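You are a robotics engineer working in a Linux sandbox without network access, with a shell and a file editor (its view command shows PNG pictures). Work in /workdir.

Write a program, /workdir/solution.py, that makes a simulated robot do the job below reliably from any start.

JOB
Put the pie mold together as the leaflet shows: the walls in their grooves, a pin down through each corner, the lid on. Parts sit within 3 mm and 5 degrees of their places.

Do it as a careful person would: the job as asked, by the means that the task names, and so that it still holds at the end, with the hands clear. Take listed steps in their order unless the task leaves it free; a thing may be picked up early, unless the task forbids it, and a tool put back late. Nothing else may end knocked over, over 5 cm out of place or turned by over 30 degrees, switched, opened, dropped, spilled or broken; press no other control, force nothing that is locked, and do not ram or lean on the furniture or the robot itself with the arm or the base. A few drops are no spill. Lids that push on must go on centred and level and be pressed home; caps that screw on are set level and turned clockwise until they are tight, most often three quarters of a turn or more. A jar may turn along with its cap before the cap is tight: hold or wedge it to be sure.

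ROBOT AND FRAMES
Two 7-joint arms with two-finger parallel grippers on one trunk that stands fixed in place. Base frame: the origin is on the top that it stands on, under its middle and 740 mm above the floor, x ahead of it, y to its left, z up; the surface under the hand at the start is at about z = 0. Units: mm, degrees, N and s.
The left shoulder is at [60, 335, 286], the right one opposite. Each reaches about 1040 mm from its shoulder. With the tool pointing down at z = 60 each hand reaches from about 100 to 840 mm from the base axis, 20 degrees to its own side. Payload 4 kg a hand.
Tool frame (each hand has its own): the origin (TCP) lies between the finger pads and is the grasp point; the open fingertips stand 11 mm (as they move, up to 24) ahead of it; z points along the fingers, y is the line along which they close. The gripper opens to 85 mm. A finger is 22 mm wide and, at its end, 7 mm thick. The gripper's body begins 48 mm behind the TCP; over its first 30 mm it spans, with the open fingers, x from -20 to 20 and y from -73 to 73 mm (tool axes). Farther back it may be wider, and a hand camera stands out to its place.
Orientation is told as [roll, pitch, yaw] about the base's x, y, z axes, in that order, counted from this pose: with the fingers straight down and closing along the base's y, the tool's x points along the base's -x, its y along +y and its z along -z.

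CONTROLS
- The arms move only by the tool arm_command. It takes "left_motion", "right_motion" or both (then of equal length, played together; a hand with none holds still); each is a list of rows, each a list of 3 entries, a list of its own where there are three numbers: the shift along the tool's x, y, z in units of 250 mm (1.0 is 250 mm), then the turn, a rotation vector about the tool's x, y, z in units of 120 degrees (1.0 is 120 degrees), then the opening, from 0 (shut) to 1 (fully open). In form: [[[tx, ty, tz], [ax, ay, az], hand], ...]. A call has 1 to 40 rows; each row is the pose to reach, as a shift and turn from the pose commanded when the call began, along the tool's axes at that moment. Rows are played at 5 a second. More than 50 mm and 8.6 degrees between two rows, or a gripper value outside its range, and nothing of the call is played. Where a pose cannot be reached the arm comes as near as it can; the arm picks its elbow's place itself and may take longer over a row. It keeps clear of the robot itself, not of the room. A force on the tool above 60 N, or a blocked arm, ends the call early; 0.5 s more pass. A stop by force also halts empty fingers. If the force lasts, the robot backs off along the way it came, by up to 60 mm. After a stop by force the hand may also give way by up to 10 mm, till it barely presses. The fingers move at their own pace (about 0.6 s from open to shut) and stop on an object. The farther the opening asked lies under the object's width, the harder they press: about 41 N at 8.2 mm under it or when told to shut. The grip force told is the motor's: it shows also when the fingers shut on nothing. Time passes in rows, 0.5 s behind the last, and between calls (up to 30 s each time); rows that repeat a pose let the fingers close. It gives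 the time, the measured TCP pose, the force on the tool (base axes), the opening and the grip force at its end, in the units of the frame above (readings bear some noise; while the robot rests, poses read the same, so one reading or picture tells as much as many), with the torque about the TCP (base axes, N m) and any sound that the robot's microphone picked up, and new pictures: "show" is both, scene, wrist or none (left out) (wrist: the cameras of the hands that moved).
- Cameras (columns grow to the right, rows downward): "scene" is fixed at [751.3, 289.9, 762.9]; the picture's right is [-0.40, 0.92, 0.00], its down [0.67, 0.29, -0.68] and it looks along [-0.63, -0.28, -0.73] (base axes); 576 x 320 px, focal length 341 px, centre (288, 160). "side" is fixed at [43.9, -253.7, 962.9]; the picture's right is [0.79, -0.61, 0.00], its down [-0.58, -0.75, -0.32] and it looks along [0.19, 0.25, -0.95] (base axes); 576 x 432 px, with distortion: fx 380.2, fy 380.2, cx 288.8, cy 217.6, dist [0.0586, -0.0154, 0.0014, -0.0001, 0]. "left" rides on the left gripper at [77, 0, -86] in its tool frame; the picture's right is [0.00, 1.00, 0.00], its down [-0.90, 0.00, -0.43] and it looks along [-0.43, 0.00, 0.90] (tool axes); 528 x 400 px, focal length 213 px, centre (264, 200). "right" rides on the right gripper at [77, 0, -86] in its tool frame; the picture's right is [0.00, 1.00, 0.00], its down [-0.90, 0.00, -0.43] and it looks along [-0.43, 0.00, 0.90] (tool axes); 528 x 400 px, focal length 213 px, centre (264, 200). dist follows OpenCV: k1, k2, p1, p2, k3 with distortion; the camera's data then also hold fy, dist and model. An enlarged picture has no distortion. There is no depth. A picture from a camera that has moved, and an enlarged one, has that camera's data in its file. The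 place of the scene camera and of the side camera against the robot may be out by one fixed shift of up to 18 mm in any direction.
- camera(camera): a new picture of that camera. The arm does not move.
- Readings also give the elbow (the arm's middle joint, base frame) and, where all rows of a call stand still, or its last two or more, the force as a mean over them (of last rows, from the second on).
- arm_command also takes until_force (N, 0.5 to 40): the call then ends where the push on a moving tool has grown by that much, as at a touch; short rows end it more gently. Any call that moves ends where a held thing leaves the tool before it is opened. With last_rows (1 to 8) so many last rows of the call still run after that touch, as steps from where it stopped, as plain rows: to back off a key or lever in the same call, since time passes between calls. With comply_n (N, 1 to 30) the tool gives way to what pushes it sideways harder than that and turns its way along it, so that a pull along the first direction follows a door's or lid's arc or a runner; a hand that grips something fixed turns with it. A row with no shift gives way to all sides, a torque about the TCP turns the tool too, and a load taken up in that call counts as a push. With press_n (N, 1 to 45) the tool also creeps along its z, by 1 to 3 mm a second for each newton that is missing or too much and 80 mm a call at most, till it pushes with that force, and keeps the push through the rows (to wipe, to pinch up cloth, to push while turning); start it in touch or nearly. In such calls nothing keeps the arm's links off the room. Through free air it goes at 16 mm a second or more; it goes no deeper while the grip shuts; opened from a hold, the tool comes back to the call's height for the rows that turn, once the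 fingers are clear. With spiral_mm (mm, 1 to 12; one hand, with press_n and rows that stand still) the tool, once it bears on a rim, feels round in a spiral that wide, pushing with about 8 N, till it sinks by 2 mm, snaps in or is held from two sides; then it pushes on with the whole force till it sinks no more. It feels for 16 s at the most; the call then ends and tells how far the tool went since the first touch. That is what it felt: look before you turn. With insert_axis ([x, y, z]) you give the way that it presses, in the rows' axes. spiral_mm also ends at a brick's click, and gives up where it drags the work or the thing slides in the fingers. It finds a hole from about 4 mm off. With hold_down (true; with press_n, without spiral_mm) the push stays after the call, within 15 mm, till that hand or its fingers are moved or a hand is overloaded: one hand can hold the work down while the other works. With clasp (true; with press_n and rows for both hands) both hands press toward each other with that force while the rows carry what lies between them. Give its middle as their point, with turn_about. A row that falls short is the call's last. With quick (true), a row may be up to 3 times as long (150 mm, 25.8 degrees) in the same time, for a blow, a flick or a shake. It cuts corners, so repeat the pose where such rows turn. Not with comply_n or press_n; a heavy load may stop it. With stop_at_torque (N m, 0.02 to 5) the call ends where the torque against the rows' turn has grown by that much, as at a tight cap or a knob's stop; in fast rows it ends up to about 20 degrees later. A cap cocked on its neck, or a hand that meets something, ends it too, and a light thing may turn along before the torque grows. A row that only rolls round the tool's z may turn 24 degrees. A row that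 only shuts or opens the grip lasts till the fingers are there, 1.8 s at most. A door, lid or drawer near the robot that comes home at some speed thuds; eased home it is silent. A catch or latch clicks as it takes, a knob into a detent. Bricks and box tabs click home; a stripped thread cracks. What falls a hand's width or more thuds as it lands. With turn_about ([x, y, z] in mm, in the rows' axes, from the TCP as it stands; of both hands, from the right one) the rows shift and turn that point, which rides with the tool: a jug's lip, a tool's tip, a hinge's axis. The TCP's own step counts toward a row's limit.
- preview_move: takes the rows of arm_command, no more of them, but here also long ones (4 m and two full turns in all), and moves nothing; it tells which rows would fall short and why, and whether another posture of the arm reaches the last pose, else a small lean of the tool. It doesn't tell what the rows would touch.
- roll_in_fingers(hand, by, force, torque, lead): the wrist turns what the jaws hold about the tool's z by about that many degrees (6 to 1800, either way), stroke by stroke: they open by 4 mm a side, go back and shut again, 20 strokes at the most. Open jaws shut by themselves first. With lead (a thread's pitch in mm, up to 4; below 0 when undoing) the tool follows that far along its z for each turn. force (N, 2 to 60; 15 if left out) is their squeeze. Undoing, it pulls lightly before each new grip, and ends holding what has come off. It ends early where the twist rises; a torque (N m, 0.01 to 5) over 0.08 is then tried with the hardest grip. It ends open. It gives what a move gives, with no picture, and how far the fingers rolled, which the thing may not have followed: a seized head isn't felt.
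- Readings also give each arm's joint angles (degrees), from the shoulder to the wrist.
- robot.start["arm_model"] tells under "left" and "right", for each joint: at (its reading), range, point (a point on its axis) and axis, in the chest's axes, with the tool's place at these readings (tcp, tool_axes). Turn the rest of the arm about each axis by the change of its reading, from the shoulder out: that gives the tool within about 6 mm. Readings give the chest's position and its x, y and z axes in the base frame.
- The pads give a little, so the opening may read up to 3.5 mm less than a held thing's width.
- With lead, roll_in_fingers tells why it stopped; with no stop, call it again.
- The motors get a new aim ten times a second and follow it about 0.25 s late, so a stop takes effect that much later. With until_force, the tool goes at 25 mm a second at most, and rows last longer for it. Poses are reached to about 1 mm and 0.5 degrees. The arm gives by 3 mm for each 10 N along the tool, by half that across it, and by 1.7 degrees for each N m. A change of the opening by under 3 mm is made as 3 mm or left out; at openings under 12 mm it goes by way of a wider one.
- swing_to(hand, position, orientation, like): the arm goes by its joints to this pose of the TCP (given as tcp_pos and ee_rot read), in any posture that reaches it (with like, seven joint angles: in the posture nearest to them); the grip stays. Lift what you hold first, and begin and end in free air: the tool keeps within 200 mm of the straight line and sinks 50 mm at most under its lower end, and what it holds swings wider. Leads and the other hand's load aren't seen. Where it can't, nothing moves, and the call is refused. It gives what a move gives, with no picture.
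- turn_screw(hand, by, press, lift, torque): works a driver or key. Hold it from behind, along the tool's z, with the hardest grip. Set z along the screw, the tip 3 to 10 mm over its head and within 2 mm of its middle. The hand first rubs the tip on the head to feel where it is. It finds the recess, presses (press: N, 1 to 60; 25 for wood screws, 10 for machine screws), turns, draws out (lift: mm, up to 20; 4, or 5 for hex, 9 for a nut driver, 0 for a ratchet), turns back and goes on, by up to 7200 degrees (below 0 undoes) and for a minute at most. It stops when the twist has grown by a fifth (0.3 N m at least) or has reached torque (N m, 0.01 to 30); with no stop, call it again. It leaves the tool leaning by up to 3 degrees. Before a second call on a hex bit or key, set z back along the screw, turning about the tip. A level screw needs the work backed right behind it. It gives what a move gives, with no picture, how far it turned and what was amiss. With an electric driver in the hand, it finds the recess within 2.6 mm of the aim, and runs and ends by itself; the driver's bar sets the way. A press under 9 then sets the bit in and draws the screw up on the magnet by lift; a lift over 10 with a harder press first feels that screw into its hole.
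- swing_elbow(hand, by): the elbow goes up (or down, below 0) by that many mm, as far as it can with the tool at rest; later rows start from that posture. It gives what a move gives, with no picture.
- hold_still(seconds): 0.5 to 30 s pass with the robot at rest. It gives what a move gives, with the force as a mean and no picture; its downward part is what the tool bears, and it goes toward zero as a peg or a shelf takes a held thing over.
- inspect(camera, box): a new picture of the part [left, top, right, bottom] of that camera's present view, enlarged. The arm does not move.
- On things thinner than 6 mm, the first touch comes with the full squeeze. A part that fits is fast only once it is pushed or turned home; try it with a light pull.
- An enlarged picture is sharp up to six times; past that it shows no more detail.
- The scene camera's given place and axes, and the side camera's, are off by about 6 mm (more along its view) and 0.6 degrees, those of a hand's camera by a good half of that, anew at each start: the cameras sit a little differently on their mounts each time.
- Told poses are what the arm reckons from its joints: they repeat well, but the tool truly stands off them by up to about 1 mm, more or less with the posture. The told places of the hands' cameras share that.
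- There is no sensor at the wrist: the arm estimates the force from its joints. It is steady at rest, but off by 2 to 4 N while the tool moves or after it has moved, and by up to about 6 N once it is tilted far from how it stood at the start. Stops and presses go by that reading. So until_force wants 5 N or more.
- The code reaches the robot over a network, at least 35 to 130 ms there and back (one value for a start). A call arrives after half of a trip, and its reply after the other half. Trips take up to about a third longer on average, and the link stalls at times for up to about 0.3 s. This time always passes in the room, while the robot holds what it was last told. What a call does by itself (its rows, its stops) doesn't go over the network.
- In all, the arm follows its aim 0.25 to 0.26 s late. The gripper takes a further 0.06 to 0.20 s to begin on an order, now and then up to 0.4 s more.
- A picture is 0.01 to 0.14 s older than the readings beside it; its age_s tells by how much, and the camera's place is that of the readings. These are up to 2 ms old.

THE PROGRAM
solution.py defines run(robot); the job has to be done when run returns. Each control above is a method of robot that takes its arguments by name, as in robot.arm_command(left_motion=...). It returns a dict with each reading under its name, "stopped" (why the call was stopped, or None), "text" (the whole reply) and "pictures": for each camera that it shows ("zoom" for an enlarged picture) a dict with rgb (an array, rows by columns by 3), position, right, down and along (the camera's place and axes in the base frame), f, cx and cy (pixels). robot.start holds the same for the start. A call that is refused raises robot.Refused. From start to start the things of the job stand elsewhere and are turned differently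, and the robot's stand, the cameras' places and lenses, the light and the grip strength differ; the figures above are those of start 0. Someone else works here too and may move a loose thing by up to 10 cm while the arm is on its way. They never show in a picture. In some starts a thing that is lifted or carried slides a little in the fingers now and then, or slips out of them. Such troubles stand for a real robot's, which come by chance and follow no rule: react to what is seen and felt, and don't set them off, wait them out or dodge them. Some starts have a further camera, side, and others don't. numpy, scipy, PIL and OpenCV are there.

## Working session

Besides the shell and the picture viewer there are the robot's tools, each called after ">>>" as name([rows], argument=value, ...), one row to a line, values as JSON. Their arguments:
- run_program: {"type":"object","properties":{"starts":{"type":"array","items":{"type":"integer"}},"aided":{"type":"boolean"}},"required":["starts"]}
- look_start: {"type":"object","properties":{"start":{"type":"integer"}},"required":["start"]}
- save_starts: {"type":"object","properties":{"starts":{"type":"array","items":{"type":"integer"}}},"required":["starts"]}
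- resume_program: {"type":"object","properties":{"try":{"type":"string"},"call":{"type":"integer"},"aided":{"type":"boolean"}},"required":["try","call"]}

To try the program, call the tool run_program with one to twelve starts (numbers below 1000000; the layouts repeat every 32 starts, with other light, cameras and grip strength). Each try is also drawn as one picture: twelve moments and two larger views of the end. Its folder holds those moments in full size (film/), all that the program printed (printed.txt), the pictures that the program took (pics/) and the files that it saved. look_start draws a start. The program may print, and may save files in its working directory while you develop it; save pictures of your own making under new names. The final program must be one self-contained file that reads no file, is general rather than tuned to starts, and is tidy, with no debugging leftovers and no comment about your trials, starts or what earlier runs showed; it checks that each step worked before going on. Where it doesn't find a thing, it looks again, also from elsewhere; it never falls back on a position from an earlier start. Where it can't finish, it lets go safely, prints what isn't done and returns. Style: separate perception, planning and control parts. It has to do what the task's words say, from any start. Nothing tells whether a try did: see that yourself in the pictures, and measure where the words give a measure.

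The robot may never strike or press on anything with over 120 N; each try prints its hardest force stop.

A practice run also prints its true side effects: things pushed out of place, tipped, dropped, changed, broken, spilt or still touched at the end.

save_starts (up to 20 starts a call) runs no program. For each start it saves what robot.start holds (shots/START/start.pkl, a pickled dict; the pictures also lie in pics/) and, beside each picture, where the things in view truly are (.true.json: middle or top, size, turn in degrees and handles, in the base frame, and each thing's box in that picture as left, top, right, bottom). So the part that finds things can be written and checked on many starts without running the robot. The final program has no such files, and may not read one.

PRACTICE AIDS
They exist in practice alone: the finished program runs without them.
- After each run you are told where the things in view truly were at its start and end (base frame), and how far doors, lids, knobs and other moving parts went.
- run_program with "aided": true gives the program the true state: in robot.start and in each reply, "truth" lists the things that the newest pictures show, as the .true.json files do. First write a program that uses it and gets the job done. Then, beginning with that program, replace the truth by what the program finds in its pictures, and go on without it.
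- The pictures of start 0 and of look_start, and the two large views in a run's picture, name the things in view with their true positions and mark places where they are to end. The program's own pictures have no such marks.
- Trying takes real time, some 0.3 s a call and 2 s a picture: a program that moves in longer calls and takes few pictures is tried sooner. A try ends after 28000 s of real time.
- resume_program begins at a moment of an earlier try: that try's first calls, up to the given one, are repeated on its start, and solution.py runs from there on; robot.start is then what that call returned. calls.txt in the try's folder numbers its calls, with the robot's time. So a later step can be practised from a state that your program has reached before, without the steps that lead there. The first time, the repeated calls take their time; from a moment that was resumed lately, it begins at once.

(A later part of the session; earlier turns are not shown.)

View /workdir/runs/010_start0/film.png

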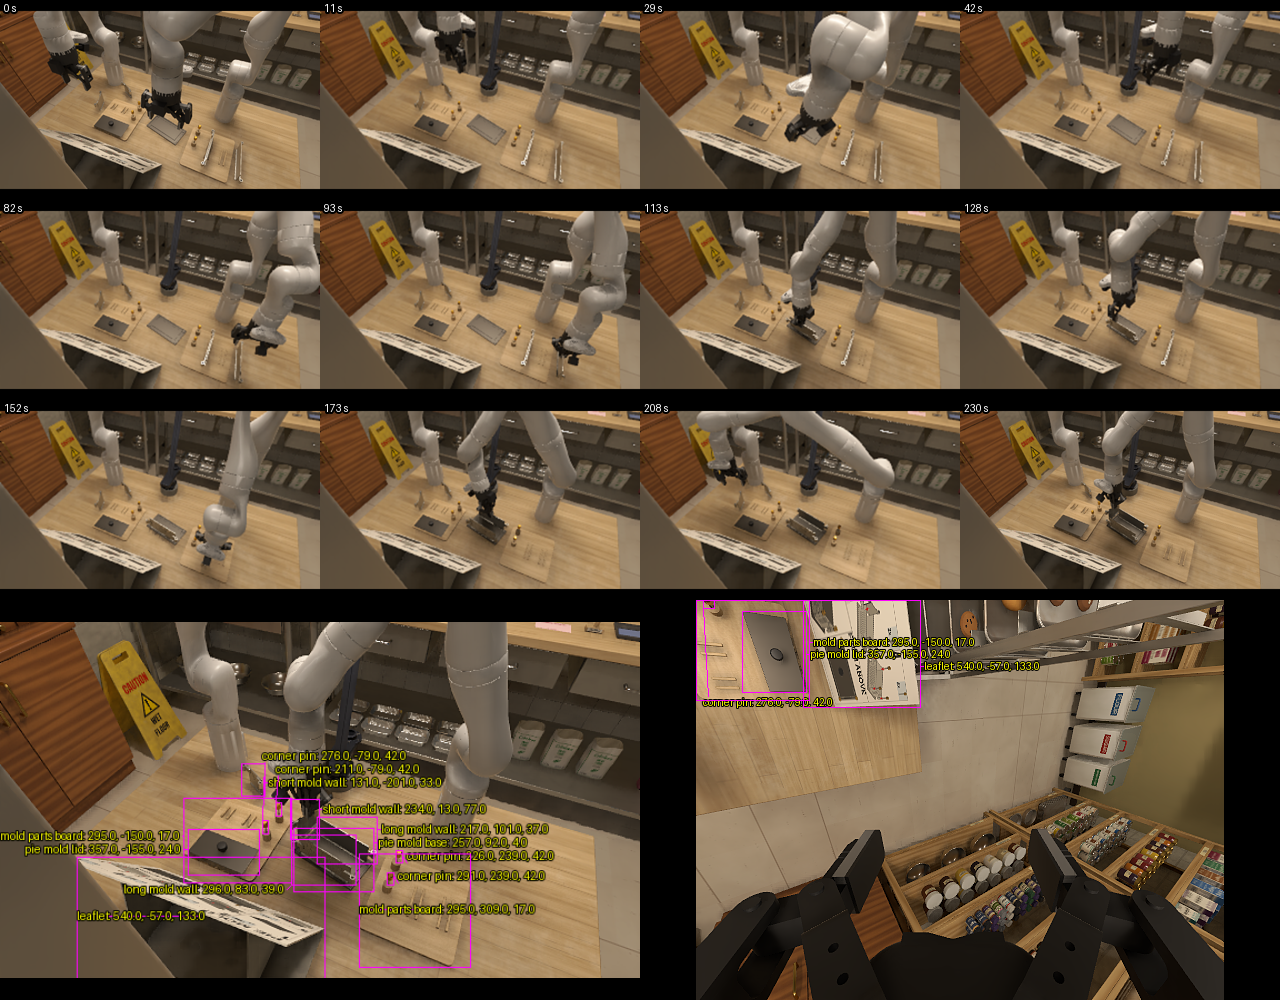

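```bash
cd /workdir && ls -la . src dev runs && wc -l src/*.py && cat src/00_head.py src/10_geometry.py src/20_parts.py
```

```text
.:
total 124
drwxr-xr-x  8 agent agent  4096 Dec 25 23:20 .
drwxr-xr-x 22 root  root   4096 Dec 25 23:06 ..
drwxr-xr-x  2 agent agent  4096 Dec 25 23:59 dev
drwxr-xr-x  2 agent agent  4096 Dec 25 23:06 pics
drwxr-xr-x 21 agent agent  4096 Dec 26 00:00 runs
drwxr-xr-x 34 agent agent  4096 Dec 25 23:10 shots
-rw-r--r--  1 agent agent 90959 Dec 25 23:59 solution.py
drwxr-xr-x  2 agent agent  4096 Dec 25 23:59 src
drwxr-xr-x  3 agent agent  4096 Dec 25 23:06 start0

dev:
total 16840
drwxr-xr-x 2 agent agent    4096 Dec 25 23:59 .
drwxr-xr-x 8 agent agent    4096 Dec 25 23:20 ..
-rw-r--r-- 1 agent agent   10574 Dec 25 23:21 S.pkl
-rw-r--r-- 1 agent agent     417 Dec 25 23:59 build.py
-rw-r--r-- 1 agent agent    1160 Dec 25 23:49 c1.py
-rw-r--r-- 1 agent agent    2959 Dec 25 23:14 common.py
-rw-r--r-- 1 agent agent     615 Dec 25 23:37 d1.py
-rw-r--r-- 1 agent agent     538 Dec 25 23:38 d2.py
-rw-r--r-- 1 agent agent    1392 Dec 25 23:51 d3.py
-rw-r--r-- 1 agent agent     415 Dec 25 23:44 d4.py
-rw-r--r-- 1 agent agent     463 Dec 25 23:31 dump.py
-rw-r--r-- 1 agent agent     814 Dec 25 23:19 e1.py
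-rw-r--r-- 1 agent agent    1793 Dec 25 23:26 ex.py
-rw-r--r-- 1 agent agent    1233 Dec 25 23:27 g.py
-rw-r--r-- 1 agent agent     427 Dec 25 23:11 l2.py
-rw-r--r-- 1 agent agent     803 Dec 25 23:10 lay.py
-rw-r--r-- 1 agent agent    3198 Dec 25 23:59 lib.py
-rw-r--r-- 1 agent agent 1951592 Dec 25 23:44 m.png
-rw-r--r-- 1 agent agent     633 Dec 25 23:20 m0.py
-rw-r--r-- 1 agent agent 1058993 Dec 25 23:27 m1.png
-rw-r--r-- 1 agent agent    1797 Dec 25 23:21 m1.py
-rw-r--r-- 1 agent agent    2556 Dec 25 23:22 m2.py
-rw-r--r-- 1 agent agent    2768 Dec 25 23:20 meas.py
-rw-r--r-- 1 agent agent     625 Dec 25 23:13 mont.py
-rw-r--r-- 1 agent agent  242040 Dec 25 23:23 o_b0_0.png
-rw-r--r-- 1 agent agent  221048 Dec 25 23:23 o_b0_1.png
-rw-r--r-- 1 agent agent  213556 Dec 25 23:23 o_b0_2.png
-rw-r--r-- 1 agent agent  250838 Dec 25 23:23 o_b1_0.png
-rw-r--r-- 1 agent agent  222276 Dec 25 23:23 o_b1_1.png
-rw-r--r-- 1 agent agent  218050 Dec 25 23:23 o_b1_2.png
-rw-r--r-- 1 agent agent  252544 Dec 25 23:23 o_b2_0.png
-rw-r--r-- 1 agent agent  215503 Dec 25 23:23 o_b2_1.png
-rw-r--r-- 1 agent agent  224286 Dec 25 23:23 o_b2_2.png
-rw-r--r-- 1 agent agent  257432 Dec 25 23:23 o_b3_0.png
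-rw-r--r-- 1 agent agent  223728 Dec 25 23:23 o_b3_1.png
-rw-r--r-- 1 agent agent  217275 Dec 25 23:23 o_b3_2.png
-rw-r--r-- 1 agent agent  262197 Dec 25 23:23 o_b4_0.png
-rw-r--r-- 1 agent agent  232820 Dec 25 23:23 o_b4_1.png
-rw-r--r-- 1 agent agent  214472 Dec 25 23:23 o_b4_2.png
-rw-r--r-- 1 agent agent  268249 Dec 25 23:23 o_lid0_0.png
-rw-r--r-- 1 agent agent  262747 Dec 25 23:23 o_lid0_1.png
-rw-r--r-- 1 agent agent  250033 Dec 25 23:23 o_lid0_2.png
-rw-r--r-- 1 agent agent  292956 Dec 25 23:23 o_lid1_0.png
-rw-r--r-- 1 agent agent  266394 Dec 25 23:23 o_lid1_1.png
-rw-r--r-- 1 agent agent  252567 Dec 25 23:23 o_lid1_2.png
-rw-r--r-- 1 agent agent  313692 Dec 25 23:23 o_lid2_0.png
-rw-r--r-- 1 agent agent  276913 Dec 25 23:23 o_lid2_1.png
-rw-r--r-- 1 agent agent  255604 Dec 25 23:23 o_lid2_2.png
-rw-r--r-- 1 agent agent  302680 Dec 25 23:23 o_lid3_0.png
-rw-r--r-- 1 agent agent  281183 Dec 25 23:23 o_lid3_1.png
-rw-r--r-- 1 agent agent  266831 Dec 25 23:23 o_lid3_2.png
-rw-r--r-- 1 agent agent  265461 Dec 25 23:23 o_lw0_0.png
-rw-r--r-- 1 agent agent  260553 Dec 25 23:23 o_lw0_1.png
-rw-r--r-- 1 agent agent  226483 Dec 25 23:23 o_lw0_2.png
-rw-r--r-- 1 agent agent  235267 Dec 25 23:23 o_lw1_0.png
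-rw-r--r-- 1 agent agent  210292 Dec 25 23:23 o_lw1_1.png
-rw-r--r-- 1 agent agent  204162 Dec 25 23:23 o_lw1_2.png
-rw-r--r-- 1 agent agent  260877 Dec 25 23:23 o_lw2_0.png
-rw-r--r-- 1 agent agent  231683 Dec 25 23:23 o_lw2_1.png
-rw-r--r-- 1 agent agent  247650 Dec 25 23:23 o_lw2_2.png
-rw-r--r-- 1 agent agent  265623 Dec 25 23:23 o_lw3_0.png
-rw-r--r-- 1 agent agent  228560 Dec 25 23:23 o_lw3_1.png
-rw-r--r-- 1 agent agent  249203 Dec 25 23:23 o_lw3_2.png
-rw-r--r-- 1 agent agent  248890 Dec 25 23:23 o_lw4_0.png
-rw-r--r-- 1 agent agent  205438 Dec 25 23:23 o_lw4_1.png
-rw-r--r-- 1 agent agent  207822 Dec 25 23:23 o_lw4_2.png
-rw-r--r-- 1 agent agent  263595 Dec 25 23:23 o_lw5_0.png
-rw-r--r-- 1 agent agent  227945 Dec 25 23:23 o_lw5_1.png
-rw-r--r-- 1 agent agent  230697 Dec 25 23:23 o_lw5_2.png
-rw-r--r-- 1 agent agent  256565 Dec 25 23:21 o_pin0_0.png
-rw-r--r-- 1 agent agent  282366 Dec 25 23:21 o_pin1_0.png
-rw-r--r-- 1 agent agent  299071 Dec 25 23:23 o_sw0_0.png
-rw-r--r-- 1 agent agent  277718 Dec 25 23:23 o_sw1_0.png
-rw-r--r-- 1 agent agent  291489 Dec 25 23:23 o_sw2_0.png
-rw-r--r-- 1 agent agent  302335 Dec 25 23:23 o_sw3_0.png
-rw-r--r-- 1 agent agent  283300 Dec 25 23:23 o_sw4_0.png
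-rw-r--r-- 1 agent agent  538957 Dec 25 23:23 r_lw.png
-rw-r--r-- 1 agent agent  444508 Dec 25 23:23 r_sw.png
-rw-r--r-- 1 agent agent     360 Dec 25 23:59 show.py
-rw-r--r-- 1 agent agent     294 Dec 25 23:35 v1.py
-rw-r--r-- 1 agent agent     336 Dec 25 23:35 v2.py
-rw-r--r-- 1 agent agent     680 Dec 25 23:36 v3.py

runs:
total 84
drwxr-xr-x 21 agent agent 4096 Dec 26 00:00 .
drwxr-xr-x  8 agent agent 4096 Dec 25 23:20 ..
drwxr-xr-x  4 agent agent 4096 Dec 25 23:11 003_start0
drwxr-xr-x  4 agent agent 4096 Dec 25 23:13 004_start0
drwxr-xr-x  4 agent agent 4096 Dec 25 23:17 005_start0
drwxr-xr-x  4 agent agent 4096 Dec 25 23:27 006_start0
drwxr-xr-x  4 agent agent 4096 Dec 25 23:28 007_start0
drwxr-xr-x  4 agent agent 4096 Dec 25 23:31 008_start0
drwxr-xr-x  4 agent agent 4096 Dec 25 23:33 009_start12
drwxr-xr-x  4 agent agent 4096 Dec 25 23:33 009_start17
drwxr-xr-x  4 agent agent 4096 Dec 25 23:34 009_start18
drwxr-xr-x  4 agent agent 4096 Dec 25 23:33 009_start19
drwxr-xr-x  4 agent agent 4096 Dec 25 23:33 009_start2
drwxr-xr-x  4 agent agent 4096 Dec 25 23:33 009_start25
drwxr-xr-x  4 agent agent 4096 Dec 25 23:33 009_start28
drwxr-xr-x  4 agent agent 4096 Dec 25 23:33 009_start3
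drwxr-xr-x  4 agent agent 4096 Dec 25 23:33 009_start31
drwxr-xr-x  4 agent agent 4096 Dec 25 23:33 009_start5
drwxr-xr-x  4 agent agent 4096 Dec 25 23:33 009_start7
drwxr-xr-x  4 agent agent 4096 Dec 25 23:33 009_start9
drwxr-xr-x  4 agent agent 4096 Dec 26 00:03 010_start0

src:
total 116
drwxr-xr-x 2 agent agent  4096 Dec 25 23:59 .
drwxr-xr-x 8 agent agent  4096 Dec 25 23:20 ..
-rw-r--r-- 1 agent agent   204 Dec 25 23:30 00_head.py
-rw-r--r-- 1 agent agent  9441 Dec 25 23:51 10_geometry.py
-rw-r--r-- 1 agent agent  4981 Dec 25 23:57 20_parts.py
-rw-r--r-- 1 agent agent 12119 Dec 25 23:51 30_vision.py
-rw-r--r-- 1 agent agent 16220 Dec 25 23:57 40_search.py
-rw-r--r-- 1 agent agent  6006 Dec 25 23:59 45_table.py
-rw-r--r-- 1 agent agent  4067 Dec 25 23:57 50_arm.py
-rw-r--r-- 1 agent agent 11980 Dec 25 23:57 55_plan.py
-rw-r--r-- 1 agent agent  9928 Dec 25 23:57 60_control.py
-rw-r--r-- 1 agent agent 13178 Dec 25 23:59 70_job.py
-rw-r--r-- 1 agent agent  2817 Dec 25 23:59 90_dev.py
   10 src/00_head.py
  209 src/10_geometry.py
   93 src/20_parts.py
  244 src/30_vision.py
  293 src/40_search.py
  108 src/45_table.py
   64 src/50_arm.py
  216 src/55_plan.py
  205 src/60_control.py
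  266 src/70_job.py
   43 src/90_dev.py
 1751 total
"""Puts the pie mold together: long walls, short walls, four corner pins, then the lid."""

import functools
import itertools

import cv2
import numpy as np
from scipy.spatial.transform import Rotation


# ======================================================================================
# Geometry: poses are 4 x 4 matrices, lengths are mm, angles are degrees
# ======================================================================================

X, Y, Z = np.eye(3)
TOOL_DOWN = np.diag([-1.0, 1.0, -1.0])


def unit(v):
    v = np.asarray(v, float)
    return v / np.maximum(np.linalg.norm(v, axis=-1, keepdims=True), 1e-9)


def turn(axis, angle):
    return Rotation.from_rotvec(unit(axis) * angle, degrees=True).as_matrix()


def pose(position=(0, 0, 0), axes=np.eye(3)):
    matrix = np.eye(4)
    matrix[:3, :3], matrix[:3, 3] = axes, position
    return matrix


def inverse(matrix):
    axes = matrix[:3, :3].T
    return pose(-axes @ matrix[:3, 3], axes)


def apply(matrix, points):
    return np.asarray(points, float) @ matrix[:3, :3].T + matrix[:3, 3]


def shifted(matrix, shift):
    return pose(matrix[:3, 3] + shift, matrix[:3, :3])


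def twisted(matrix, twist):
    """The pose after a shift and a turn about its own origin, both along the base's axes."""
    axes = Rotation.from_rotvec(twist[3:], degrees=True).as_matrix()
    return pose(matrix[:3, 3] + twist[:3], axes @ matrix[:3, :3])


def twisted_about(matrix, twist, pivot):
    return twisted(pose(pivot), twist) @ shifted(matrix, -pivot)


def backed_off(tool, distance):
    return tool @ pose(-distance * Z)


def level(matrix):
    """The pose set flat on the table."""
    return pose(matrix[:3, 3] * [1, 1, 0], turn(Z, heading(matrix[:3, 0])))


def twist_between(first, second):
    spin = Rotation.from_matrix(second[:3, :3] @ first[:3, :3].T).as_rotvec(degrees=True)
    return np.concatenate([second[:3, 3] - first[:3, 3], spin])


def gap(first, second):
    """How far two poses are apart: (mm, degrees)."""
    twist = twist_between(first, second)
    return np.linalg.norm(twist[:3]), np.linalg.norm(twist[3:])


def angle_between(a, b):
    return np.degrees(np.arccos(np.clip(unit(a) @ unit(b), -1, 1)))


def heading(vector):
    return np.degrees(np.arctan2(vector[1], vector[0]))


def cross_matrix(v):
    return np.array([[0, -v[2], v[1]], [v[2], 0, -v[0]], [-v[1], v[0], 0]])


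def carry_over(source, target):
    """The matrix that takes a twist about the point source to the same motion about target."""
    matrix = np.eye(6)
    matrix[:3, 3:] = -cross_matrix(target - source) * np.pi / 180
    return matrix


class Shape:
    """A rigid thing made of boxes (x0, x1, y0, y1, z0, z1) and upright rods (x, y, radius, z0, z1).

    circles (x, y, radius, z, facing) and strokes (start, end, facing) are lines drawn on its faces.
    """

    def __init__(self, boxes=(), rods=(), circles=(), strokes=(), bevel=0.5, rod_bevels=None, spacing=3.0):
        boxes = np.array(boxes, float).reshape(-1, 3, 2)
        self.low, self.high = boxes.min(2), boxes.max(2)
        self.rods = np.array(rods, float).reshape(-1, 5)
        self.spacing = spacing
        rod_bevels = rod_bevels or [(0.0, 0.0)] * len(self.rods)
        edges = []
        for low, high in zip(self.low, self.high):
            edges += self._box_edges(low, high, bevel)
        for (x, y, radius, z0, z1), (lower, upper) in zip(self.rods, rod_bevels):
            edges += [self._circle(x, y, radius, z0, -1, lower), self._circle(x, y, radius, z1, 1, upper)]
        edges += [self._circle(*circle) for circle in circles]
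        edges += [self._line(np.array(a, float), np.array(b, float), facing, facing, 0.0) for a, b, facing in strokes]
        edges = np.vstack(edges)
        self.bounds = np.array([edges[:, :3].min(0), edges[:, :3].max(0)])
        self.skeleton = edges[:, :3]
        self.rod_bevels = rod_bevels
        self.edges = edges[self.distance(edges[:, :3] + 0.15 * (edges[:, 6:9] + edges[:, 9:12])) > 0.02]

    def _line(self, start, end, face_a, face_b, bevel):
        count = max(1, round(np.linalg.norm(end - start) / self.spacing))
        points = start + np.outer((np.arange(count) + 0.5) / count, end - start)
        rest = np.concatenate([unit(end - start), face_a, face_b, [bevel]])
        return np.hstack([points, np.tile(rest, (count, 1))])

    def _box_edges(self, low, high, bevel):
        lines = []
        for along in range(3):
            first, second = (along + 1) % 3, (along + 2) % 3
            for side_a, side_b in itertools.product((-1, 1), repeat=2):
                start = low.copy()
                start[first] = high[first] if side_a > 0 else low[first]
                start[second] = high[second] if side_b > 0 else low[second]
                end = start.copy()
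                end[along] = high[along]
                lines.append(self._line(start, end, side_a * np.eye(3)[first], side_b * np.eye(3)[second], bevel))
        return lines

    def _circle(self, x, y, radius, z, facing, bevel=None):
        count = max(12, round(3 * np.pi * radius / self.spacing))
        angles = (np.arange(count) + 0.5) * 2 * np.pi / count
        radial = np.stack([np.cos(angles), np.sin(angles), np.zeros(count)], 1)
        face = np.tile(facing * Z, (count, 1))
        return np.hstack([[x, y, z] + radius * radial, np.cross(Z, radial), face,
                          face if bevel is None else radial, np.full((count, 1), bevel or 0.0)])

    @property
    def centre(self):
        return self.bounds.mean(0)

    @property
    def radius(self):
        return np.linalg.norm(self.bounds[1] - self.bounds[0]) / 2

    def cloud(self):
        """Points all over the surface."""
        def span(start, end):
            return np.linspace(start, end, 2 + int((end - start) / (1.7 * self.spacing)))

        clouds = []
        for low, high in zip(self.low, self.high):
            grid = np.stack(np.meshgrid(*map(span, low, high)), -1).reshape(-1, 3)
            clouds.append(grid[((grid == low) | (grid == high)).any(1)])
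        for x, y, radius, z0, z1 in self.rods:
            clouds += [self._circle(x, y, radius, z, 1)[:, :3] for z in span(z0, z1)]
        return np.vstack(clouds)

    def distance(self, points):
        """How far points of the shape's own frame lie outside it (below 0 inside)."""
        points = points[:, None]
        out = np.maximum(self.low - points, points - self.high)
        to_boxes = np.linalg.norm(np.maximum(out, 0), axis=2) + np.minimum(out.max(2), 0)
        radial = np.linalg.norm(points[..., :2] - self.rods[:, :2], axis=2) - self.rods[:, 2]
        axial = np.maximum(self.rods[:, 3] - points[..., 2], points[..., 2] - self.rods[:, 4])
        to_rods = np.hypot(np.maximum(radial, 0), np.maximum(axial, 0)) + np.minimum(np.maximum(radial, axial), 0)
        return np.hstack([to_boxes, to_rods]).min(1)

    def hides(self, points, eye):
        """Which of the points the shape hides from the eye (all in the shape's own frame)."""
        rays = eye - points
        rays = np.where(np.abs(rays) < 1e-6, 1e-6, rays)[:, None]
        points = points[:, None]
        a, b = (self.low - points) / rays, (self.high - points) / rays
        hidden = (np.maximum(np.minimum(a, b).max(2), 0) < np.minimum(np.maximum(a, b).min(2), 1)).any(1)
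        offset = points[..., :2] - self.rods[:, :2]
        square = (rays[..., :2] ** 2).sum(2)
        middle = -(offset * rays[..., :2]).sum(2) / square
        half = np.sqrt(np.maximum(middle ** 2 - ((offset ** 2).sum(2) - self.rods[:, 2] ** 2) / square, 0))
        a, b = (self.rods[:, 3] - points[..., 2]) / rays[..., 2], (self.rods[:, 4] - points[..., 2]) / rays[..., 2]
        enter = np.maximum(np.maximum(middle - half, np.minimum(a, b)), 0)
        leave = np.minimum(np.minimum(middle + half, np.maximum(a, b)), 1)
        return hidden | (enter < leave).any(1)

    def outline(self, eye):
        """The edges that the eye sees: points, their directions, and whether they are contours."""
        corner, along, face_a, face_b, bevel = np.split(self.edges, [3, 6, 9, 12], axis=1)
        sight = unit(eye - corner)
        front_a, front_b = (face_a * sight).sum(1) > 0.03, (face_b * sight).sum(1) > 0.03
        contour = front_a != front_b
        outward = unit(face_a + face_b)
        across = unit(np.cross(along, sight))
        across *= np.sign((across * outward).sum(1))[:, None]
        points = corner - bevel * (face_a + face_b) + bevel * np.where(contour[:, None], across, outward)
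        keep = (front_a | front_b) & (np.abs((along * sight).sum(1)) < 0.97)
        found = [(points[keep], along[keep], contour[keep], (corner + 0.1 * outward)[keep])]
        for (x, y, radius, z0, z1), (lower, upper) in zip(self.rods, self.rod_bevels):
            offset = eye[:2] - [x, y]
            if np.linalg.norm(offset) > max(radius + 1, 0.2 * abs(eye[2] - z1)):
                heights = np.arange(z0 + lower + 1, z1 - upper - 0.5, self.spacing / 1.5)
                for side in (-1, 1):
                    angle = np.arctan2(offset[1], offset[0]) + side * np.arccos(radius / np.linalg.norm(offset))
                    radial = np.array([np.cos(angle), np.sin(angle), 0])
                    line = [x, y, 0] + radius * radial + np.outer(heights, Z)
                    found.append((line, np.tile(Z, (len(line), 1)), np.ones(len(line), bool), line + 0.15 * radial))
        points, along, contour, probes = (np.concatenate(column) for column in zip(*found))
        seen = ~self.hides(probes, eye)
        return points[seen], along[seen], contour[seen]
# ======================================================================================
# The kit: shapes of the parts, and their places on the base
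# ======================================================================================

WALL_HEIGHT, WALL_THICKNESS = 66.0, 2.5
GROOVE_FLOOR, BOARD_TOP = 4.0, 8.0
CORNER = np.array([84.25, 44.25])
PIN_LENGTH, PIN_SHAFT, PIN_HEAD_MIDDLE, PIN_HEAD_WIDTH = 68.0, 48.0, 58.0, 14.0
LID_HEIGHT, LID_LIP, KNOB_WIDTH = 32.0, 5.0, 23.5


def wall_shape(plate, foot, knuckle, knuckle_low, chevrons):
    """Origin under the middle of the foot, x along the wall, y out of the mold, z up."""
    boxes = [(-foot, foot, -5.7, 5.7, 0, 3.8), (-plate, plate, -1.25, 1.25, 3.8, WALL_HEIGHT)]
    rods, circles, strokes = [], [], []
    for end in (-1, 1):
        boxes.append((end * (knuckle - 25.4), end * (knuckle - 5.5), 2.5, 5.1, knuckle_low + 1.9, knuckle_low + 17.7))
        rods.append((end * knuckle, 7.9, 6.1, knuckle_low, knuckle_low + 19.3))
        circles.append((end * knuckle, 7.9, 3.8, knuckle_low + 19.3, 1))
    for x in 8.0 * np.arange(-chevrons, chevrons + 1):
        strokes += [((x - 3, 1.6, 34), (x + 4.5, 1.6, z), Y) for z in (11, 57.5)]
    shape = Shape(boxes, rods, circles, strokes, bevel=0.4)
    shape.half_plate, shape.knuckle_top = plate, np.array([knuckle, 7.9, knuckle_low + 19.3])
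    return shape


def base_shape():
    boxes = [(-87.5, 87.5, -47.5, 47.5, 0, GROOVE_FLOOR), (-70.2, 70.2, -29.8, 29.8, GROOVE_FLOOR, 8)]
    for side in (-1, 1):
        boxes += [(-87.5, 87.5, side * 42.7, side * 47.5, GROOVE_FLOOR, 8),
                  (side * 82.7, side * 87.5, -42.7, 42.7, GROOVE_FLOOR, 8)]
        boxes += [(side * 70.6, side * 82.7, end * 30.6, end * 42.7, GROOVE_FLOOR, 8) for end in (-1, 1)]
    return Shape(boxes, bevel=0.8, spacing=4.0)


LONG_WALL = wall_shape(74.4, 69.8, CORNER[0], 25.8, 6)
SHORT_WALL = wall_shape(37.6, 29.6, CORNER[1], 45.7, 1)
BASE = base_shape()
LID = Shape([(-78, 78, -38, 38, LID_LIP, 8), (-74.3, 74.3, -34, 34, 0, LID_LIP)],
            [(0, 0, 6.5, 8, 16), (0, 0, KNOB_WIDTH / 2, 16, LID_HEIGHT)], bevel=0.8, rod_bevels=[(0, 0), (3, 3)])
PIN = Shape([], [(0, 0, 2.2, 0, PIN_SHAFT), (0, 0, PIN_HEAD_WIDTH / 2, PIN_SHAFT, PIN_LENGTH)],
            rod_bevels=[(2.0, 0), (0.5, 2.8)], spacing=1.5)
WALLS = (LONG_WALL, SHORT_WALL)
NAMES = {LONG_WALL: "long wall", SHORT_WALL: "short wall", PIN: "corner pin", LID: "lid"}

SOCKET = Shape([], [(0, 0, 10, 0, 26)], spacing=2.5)
LEAFLET = Shape([(-210, 210, -1.5, 1.5, 0, 297)], spacing=8.0)
EASEL = Shape([(-210, 210, 60, 195, 0, 100), (-210, 210, 110, 195, 100, 190)], spacing=12.0)
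BACKDROP = Shape([(-420, 420, 235, 260, 0, 800)], spacing=20.0)


class Place:
    """Where a part belongs, in the frame of the mold's base; it may sit there turned by any of turns."""

    def __init__(self, shape, position, yaw=0.0, turns=(0,)):
        self.shape, self.pose, self.turns = shape, pose(position, turn(Z, yaw)), turns


PLACES = [
    *(Place(LONG_WALL, (0, side * 36.25, GROOVE_FLOOR), 90 - 90 * side) for side in (1, -1)),
    *(Place(SHORT_WALL, (side * 76.25, 0, GROOVE_FLOOR), -90 * side) for side in (1, -1)),
    *(Place(PIN, (*(CORNER * sides), GROOVE_FLOOR + SHORT_WALL.knuckle_top[2] - PIN_SHAFT), turns=range(0, 360, 30))
      for sides in itertools.product((1, -1), repeat=2)),
    Place(LID, (0, 0, GROOVE_FLOOR + WALL_HEIGHT - LID_LIP), turns=(0, 180)),
]

# ======================================================================================
# The robot's own shapes
# ======================================================================================

FULL_OPENING, WRIST_BACK = 85.0, 309.5
ARM_FOOT = Shape([], [(0, 0, 52, 0, 200), (0, 0, 66, 200, 340)], spacing=15.0)
TRUNK = Shape([(-40, 70, -30, 30, 0, 130)], [(0, 0, 52, 0, 130), (-10, 0, 32, 130, 900)], spacing=15.0)


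def fingertip(opening):
    """How far ahead of the TCP the fingers end; they swing forward as they shut."""
    return -32.7 + np.sqrt(57.15 ** 2 - (opening / 2 - 5) ** 2)


@functools.lru_cache(maxsize=None)
def hand_shape(opening):
    """Fingers, linkage, palm, cameras and wrist in the tool frame."""
    inner, tip = opening / 2, fingertip(opening)
    boxes = [(-20, 20, -42, 42, -95, -48), (-54, -26, -18, 18, -122, -78),
             (38, 101, -22, 22, -128, -97), (88, 101, -22, 22, -97, -80), (36, 86, -44, 44, -181, -122)]
    for side in (-1, 1):
        boxes += [(-11, 11, side * inner, side * (inner + 7), tip - 37.5, tip),
                  (-9, 9, side * (inner + 7), side * (inner + 13.5), tip - 37.5, tip - 6),
                  (-19.5, 19.5, side * max(inner - 8, 0), side * (inner + 31), tip - 52, tip - 37.5),
                  (-19.5, 19.5, side * max(inner - 25, 0), side * (0.55 * inner + 50), tip - 70, tip - 52),
                  (-14, 14, side * 20, side * (0.25 * inner + 63), -92, tip - 70)]
    return Shape(boxes, [(0, 0, 39, -260, -95), (0, 0, 50, -WRIST_BACK - 45, -260)], spacing=7.0)
```

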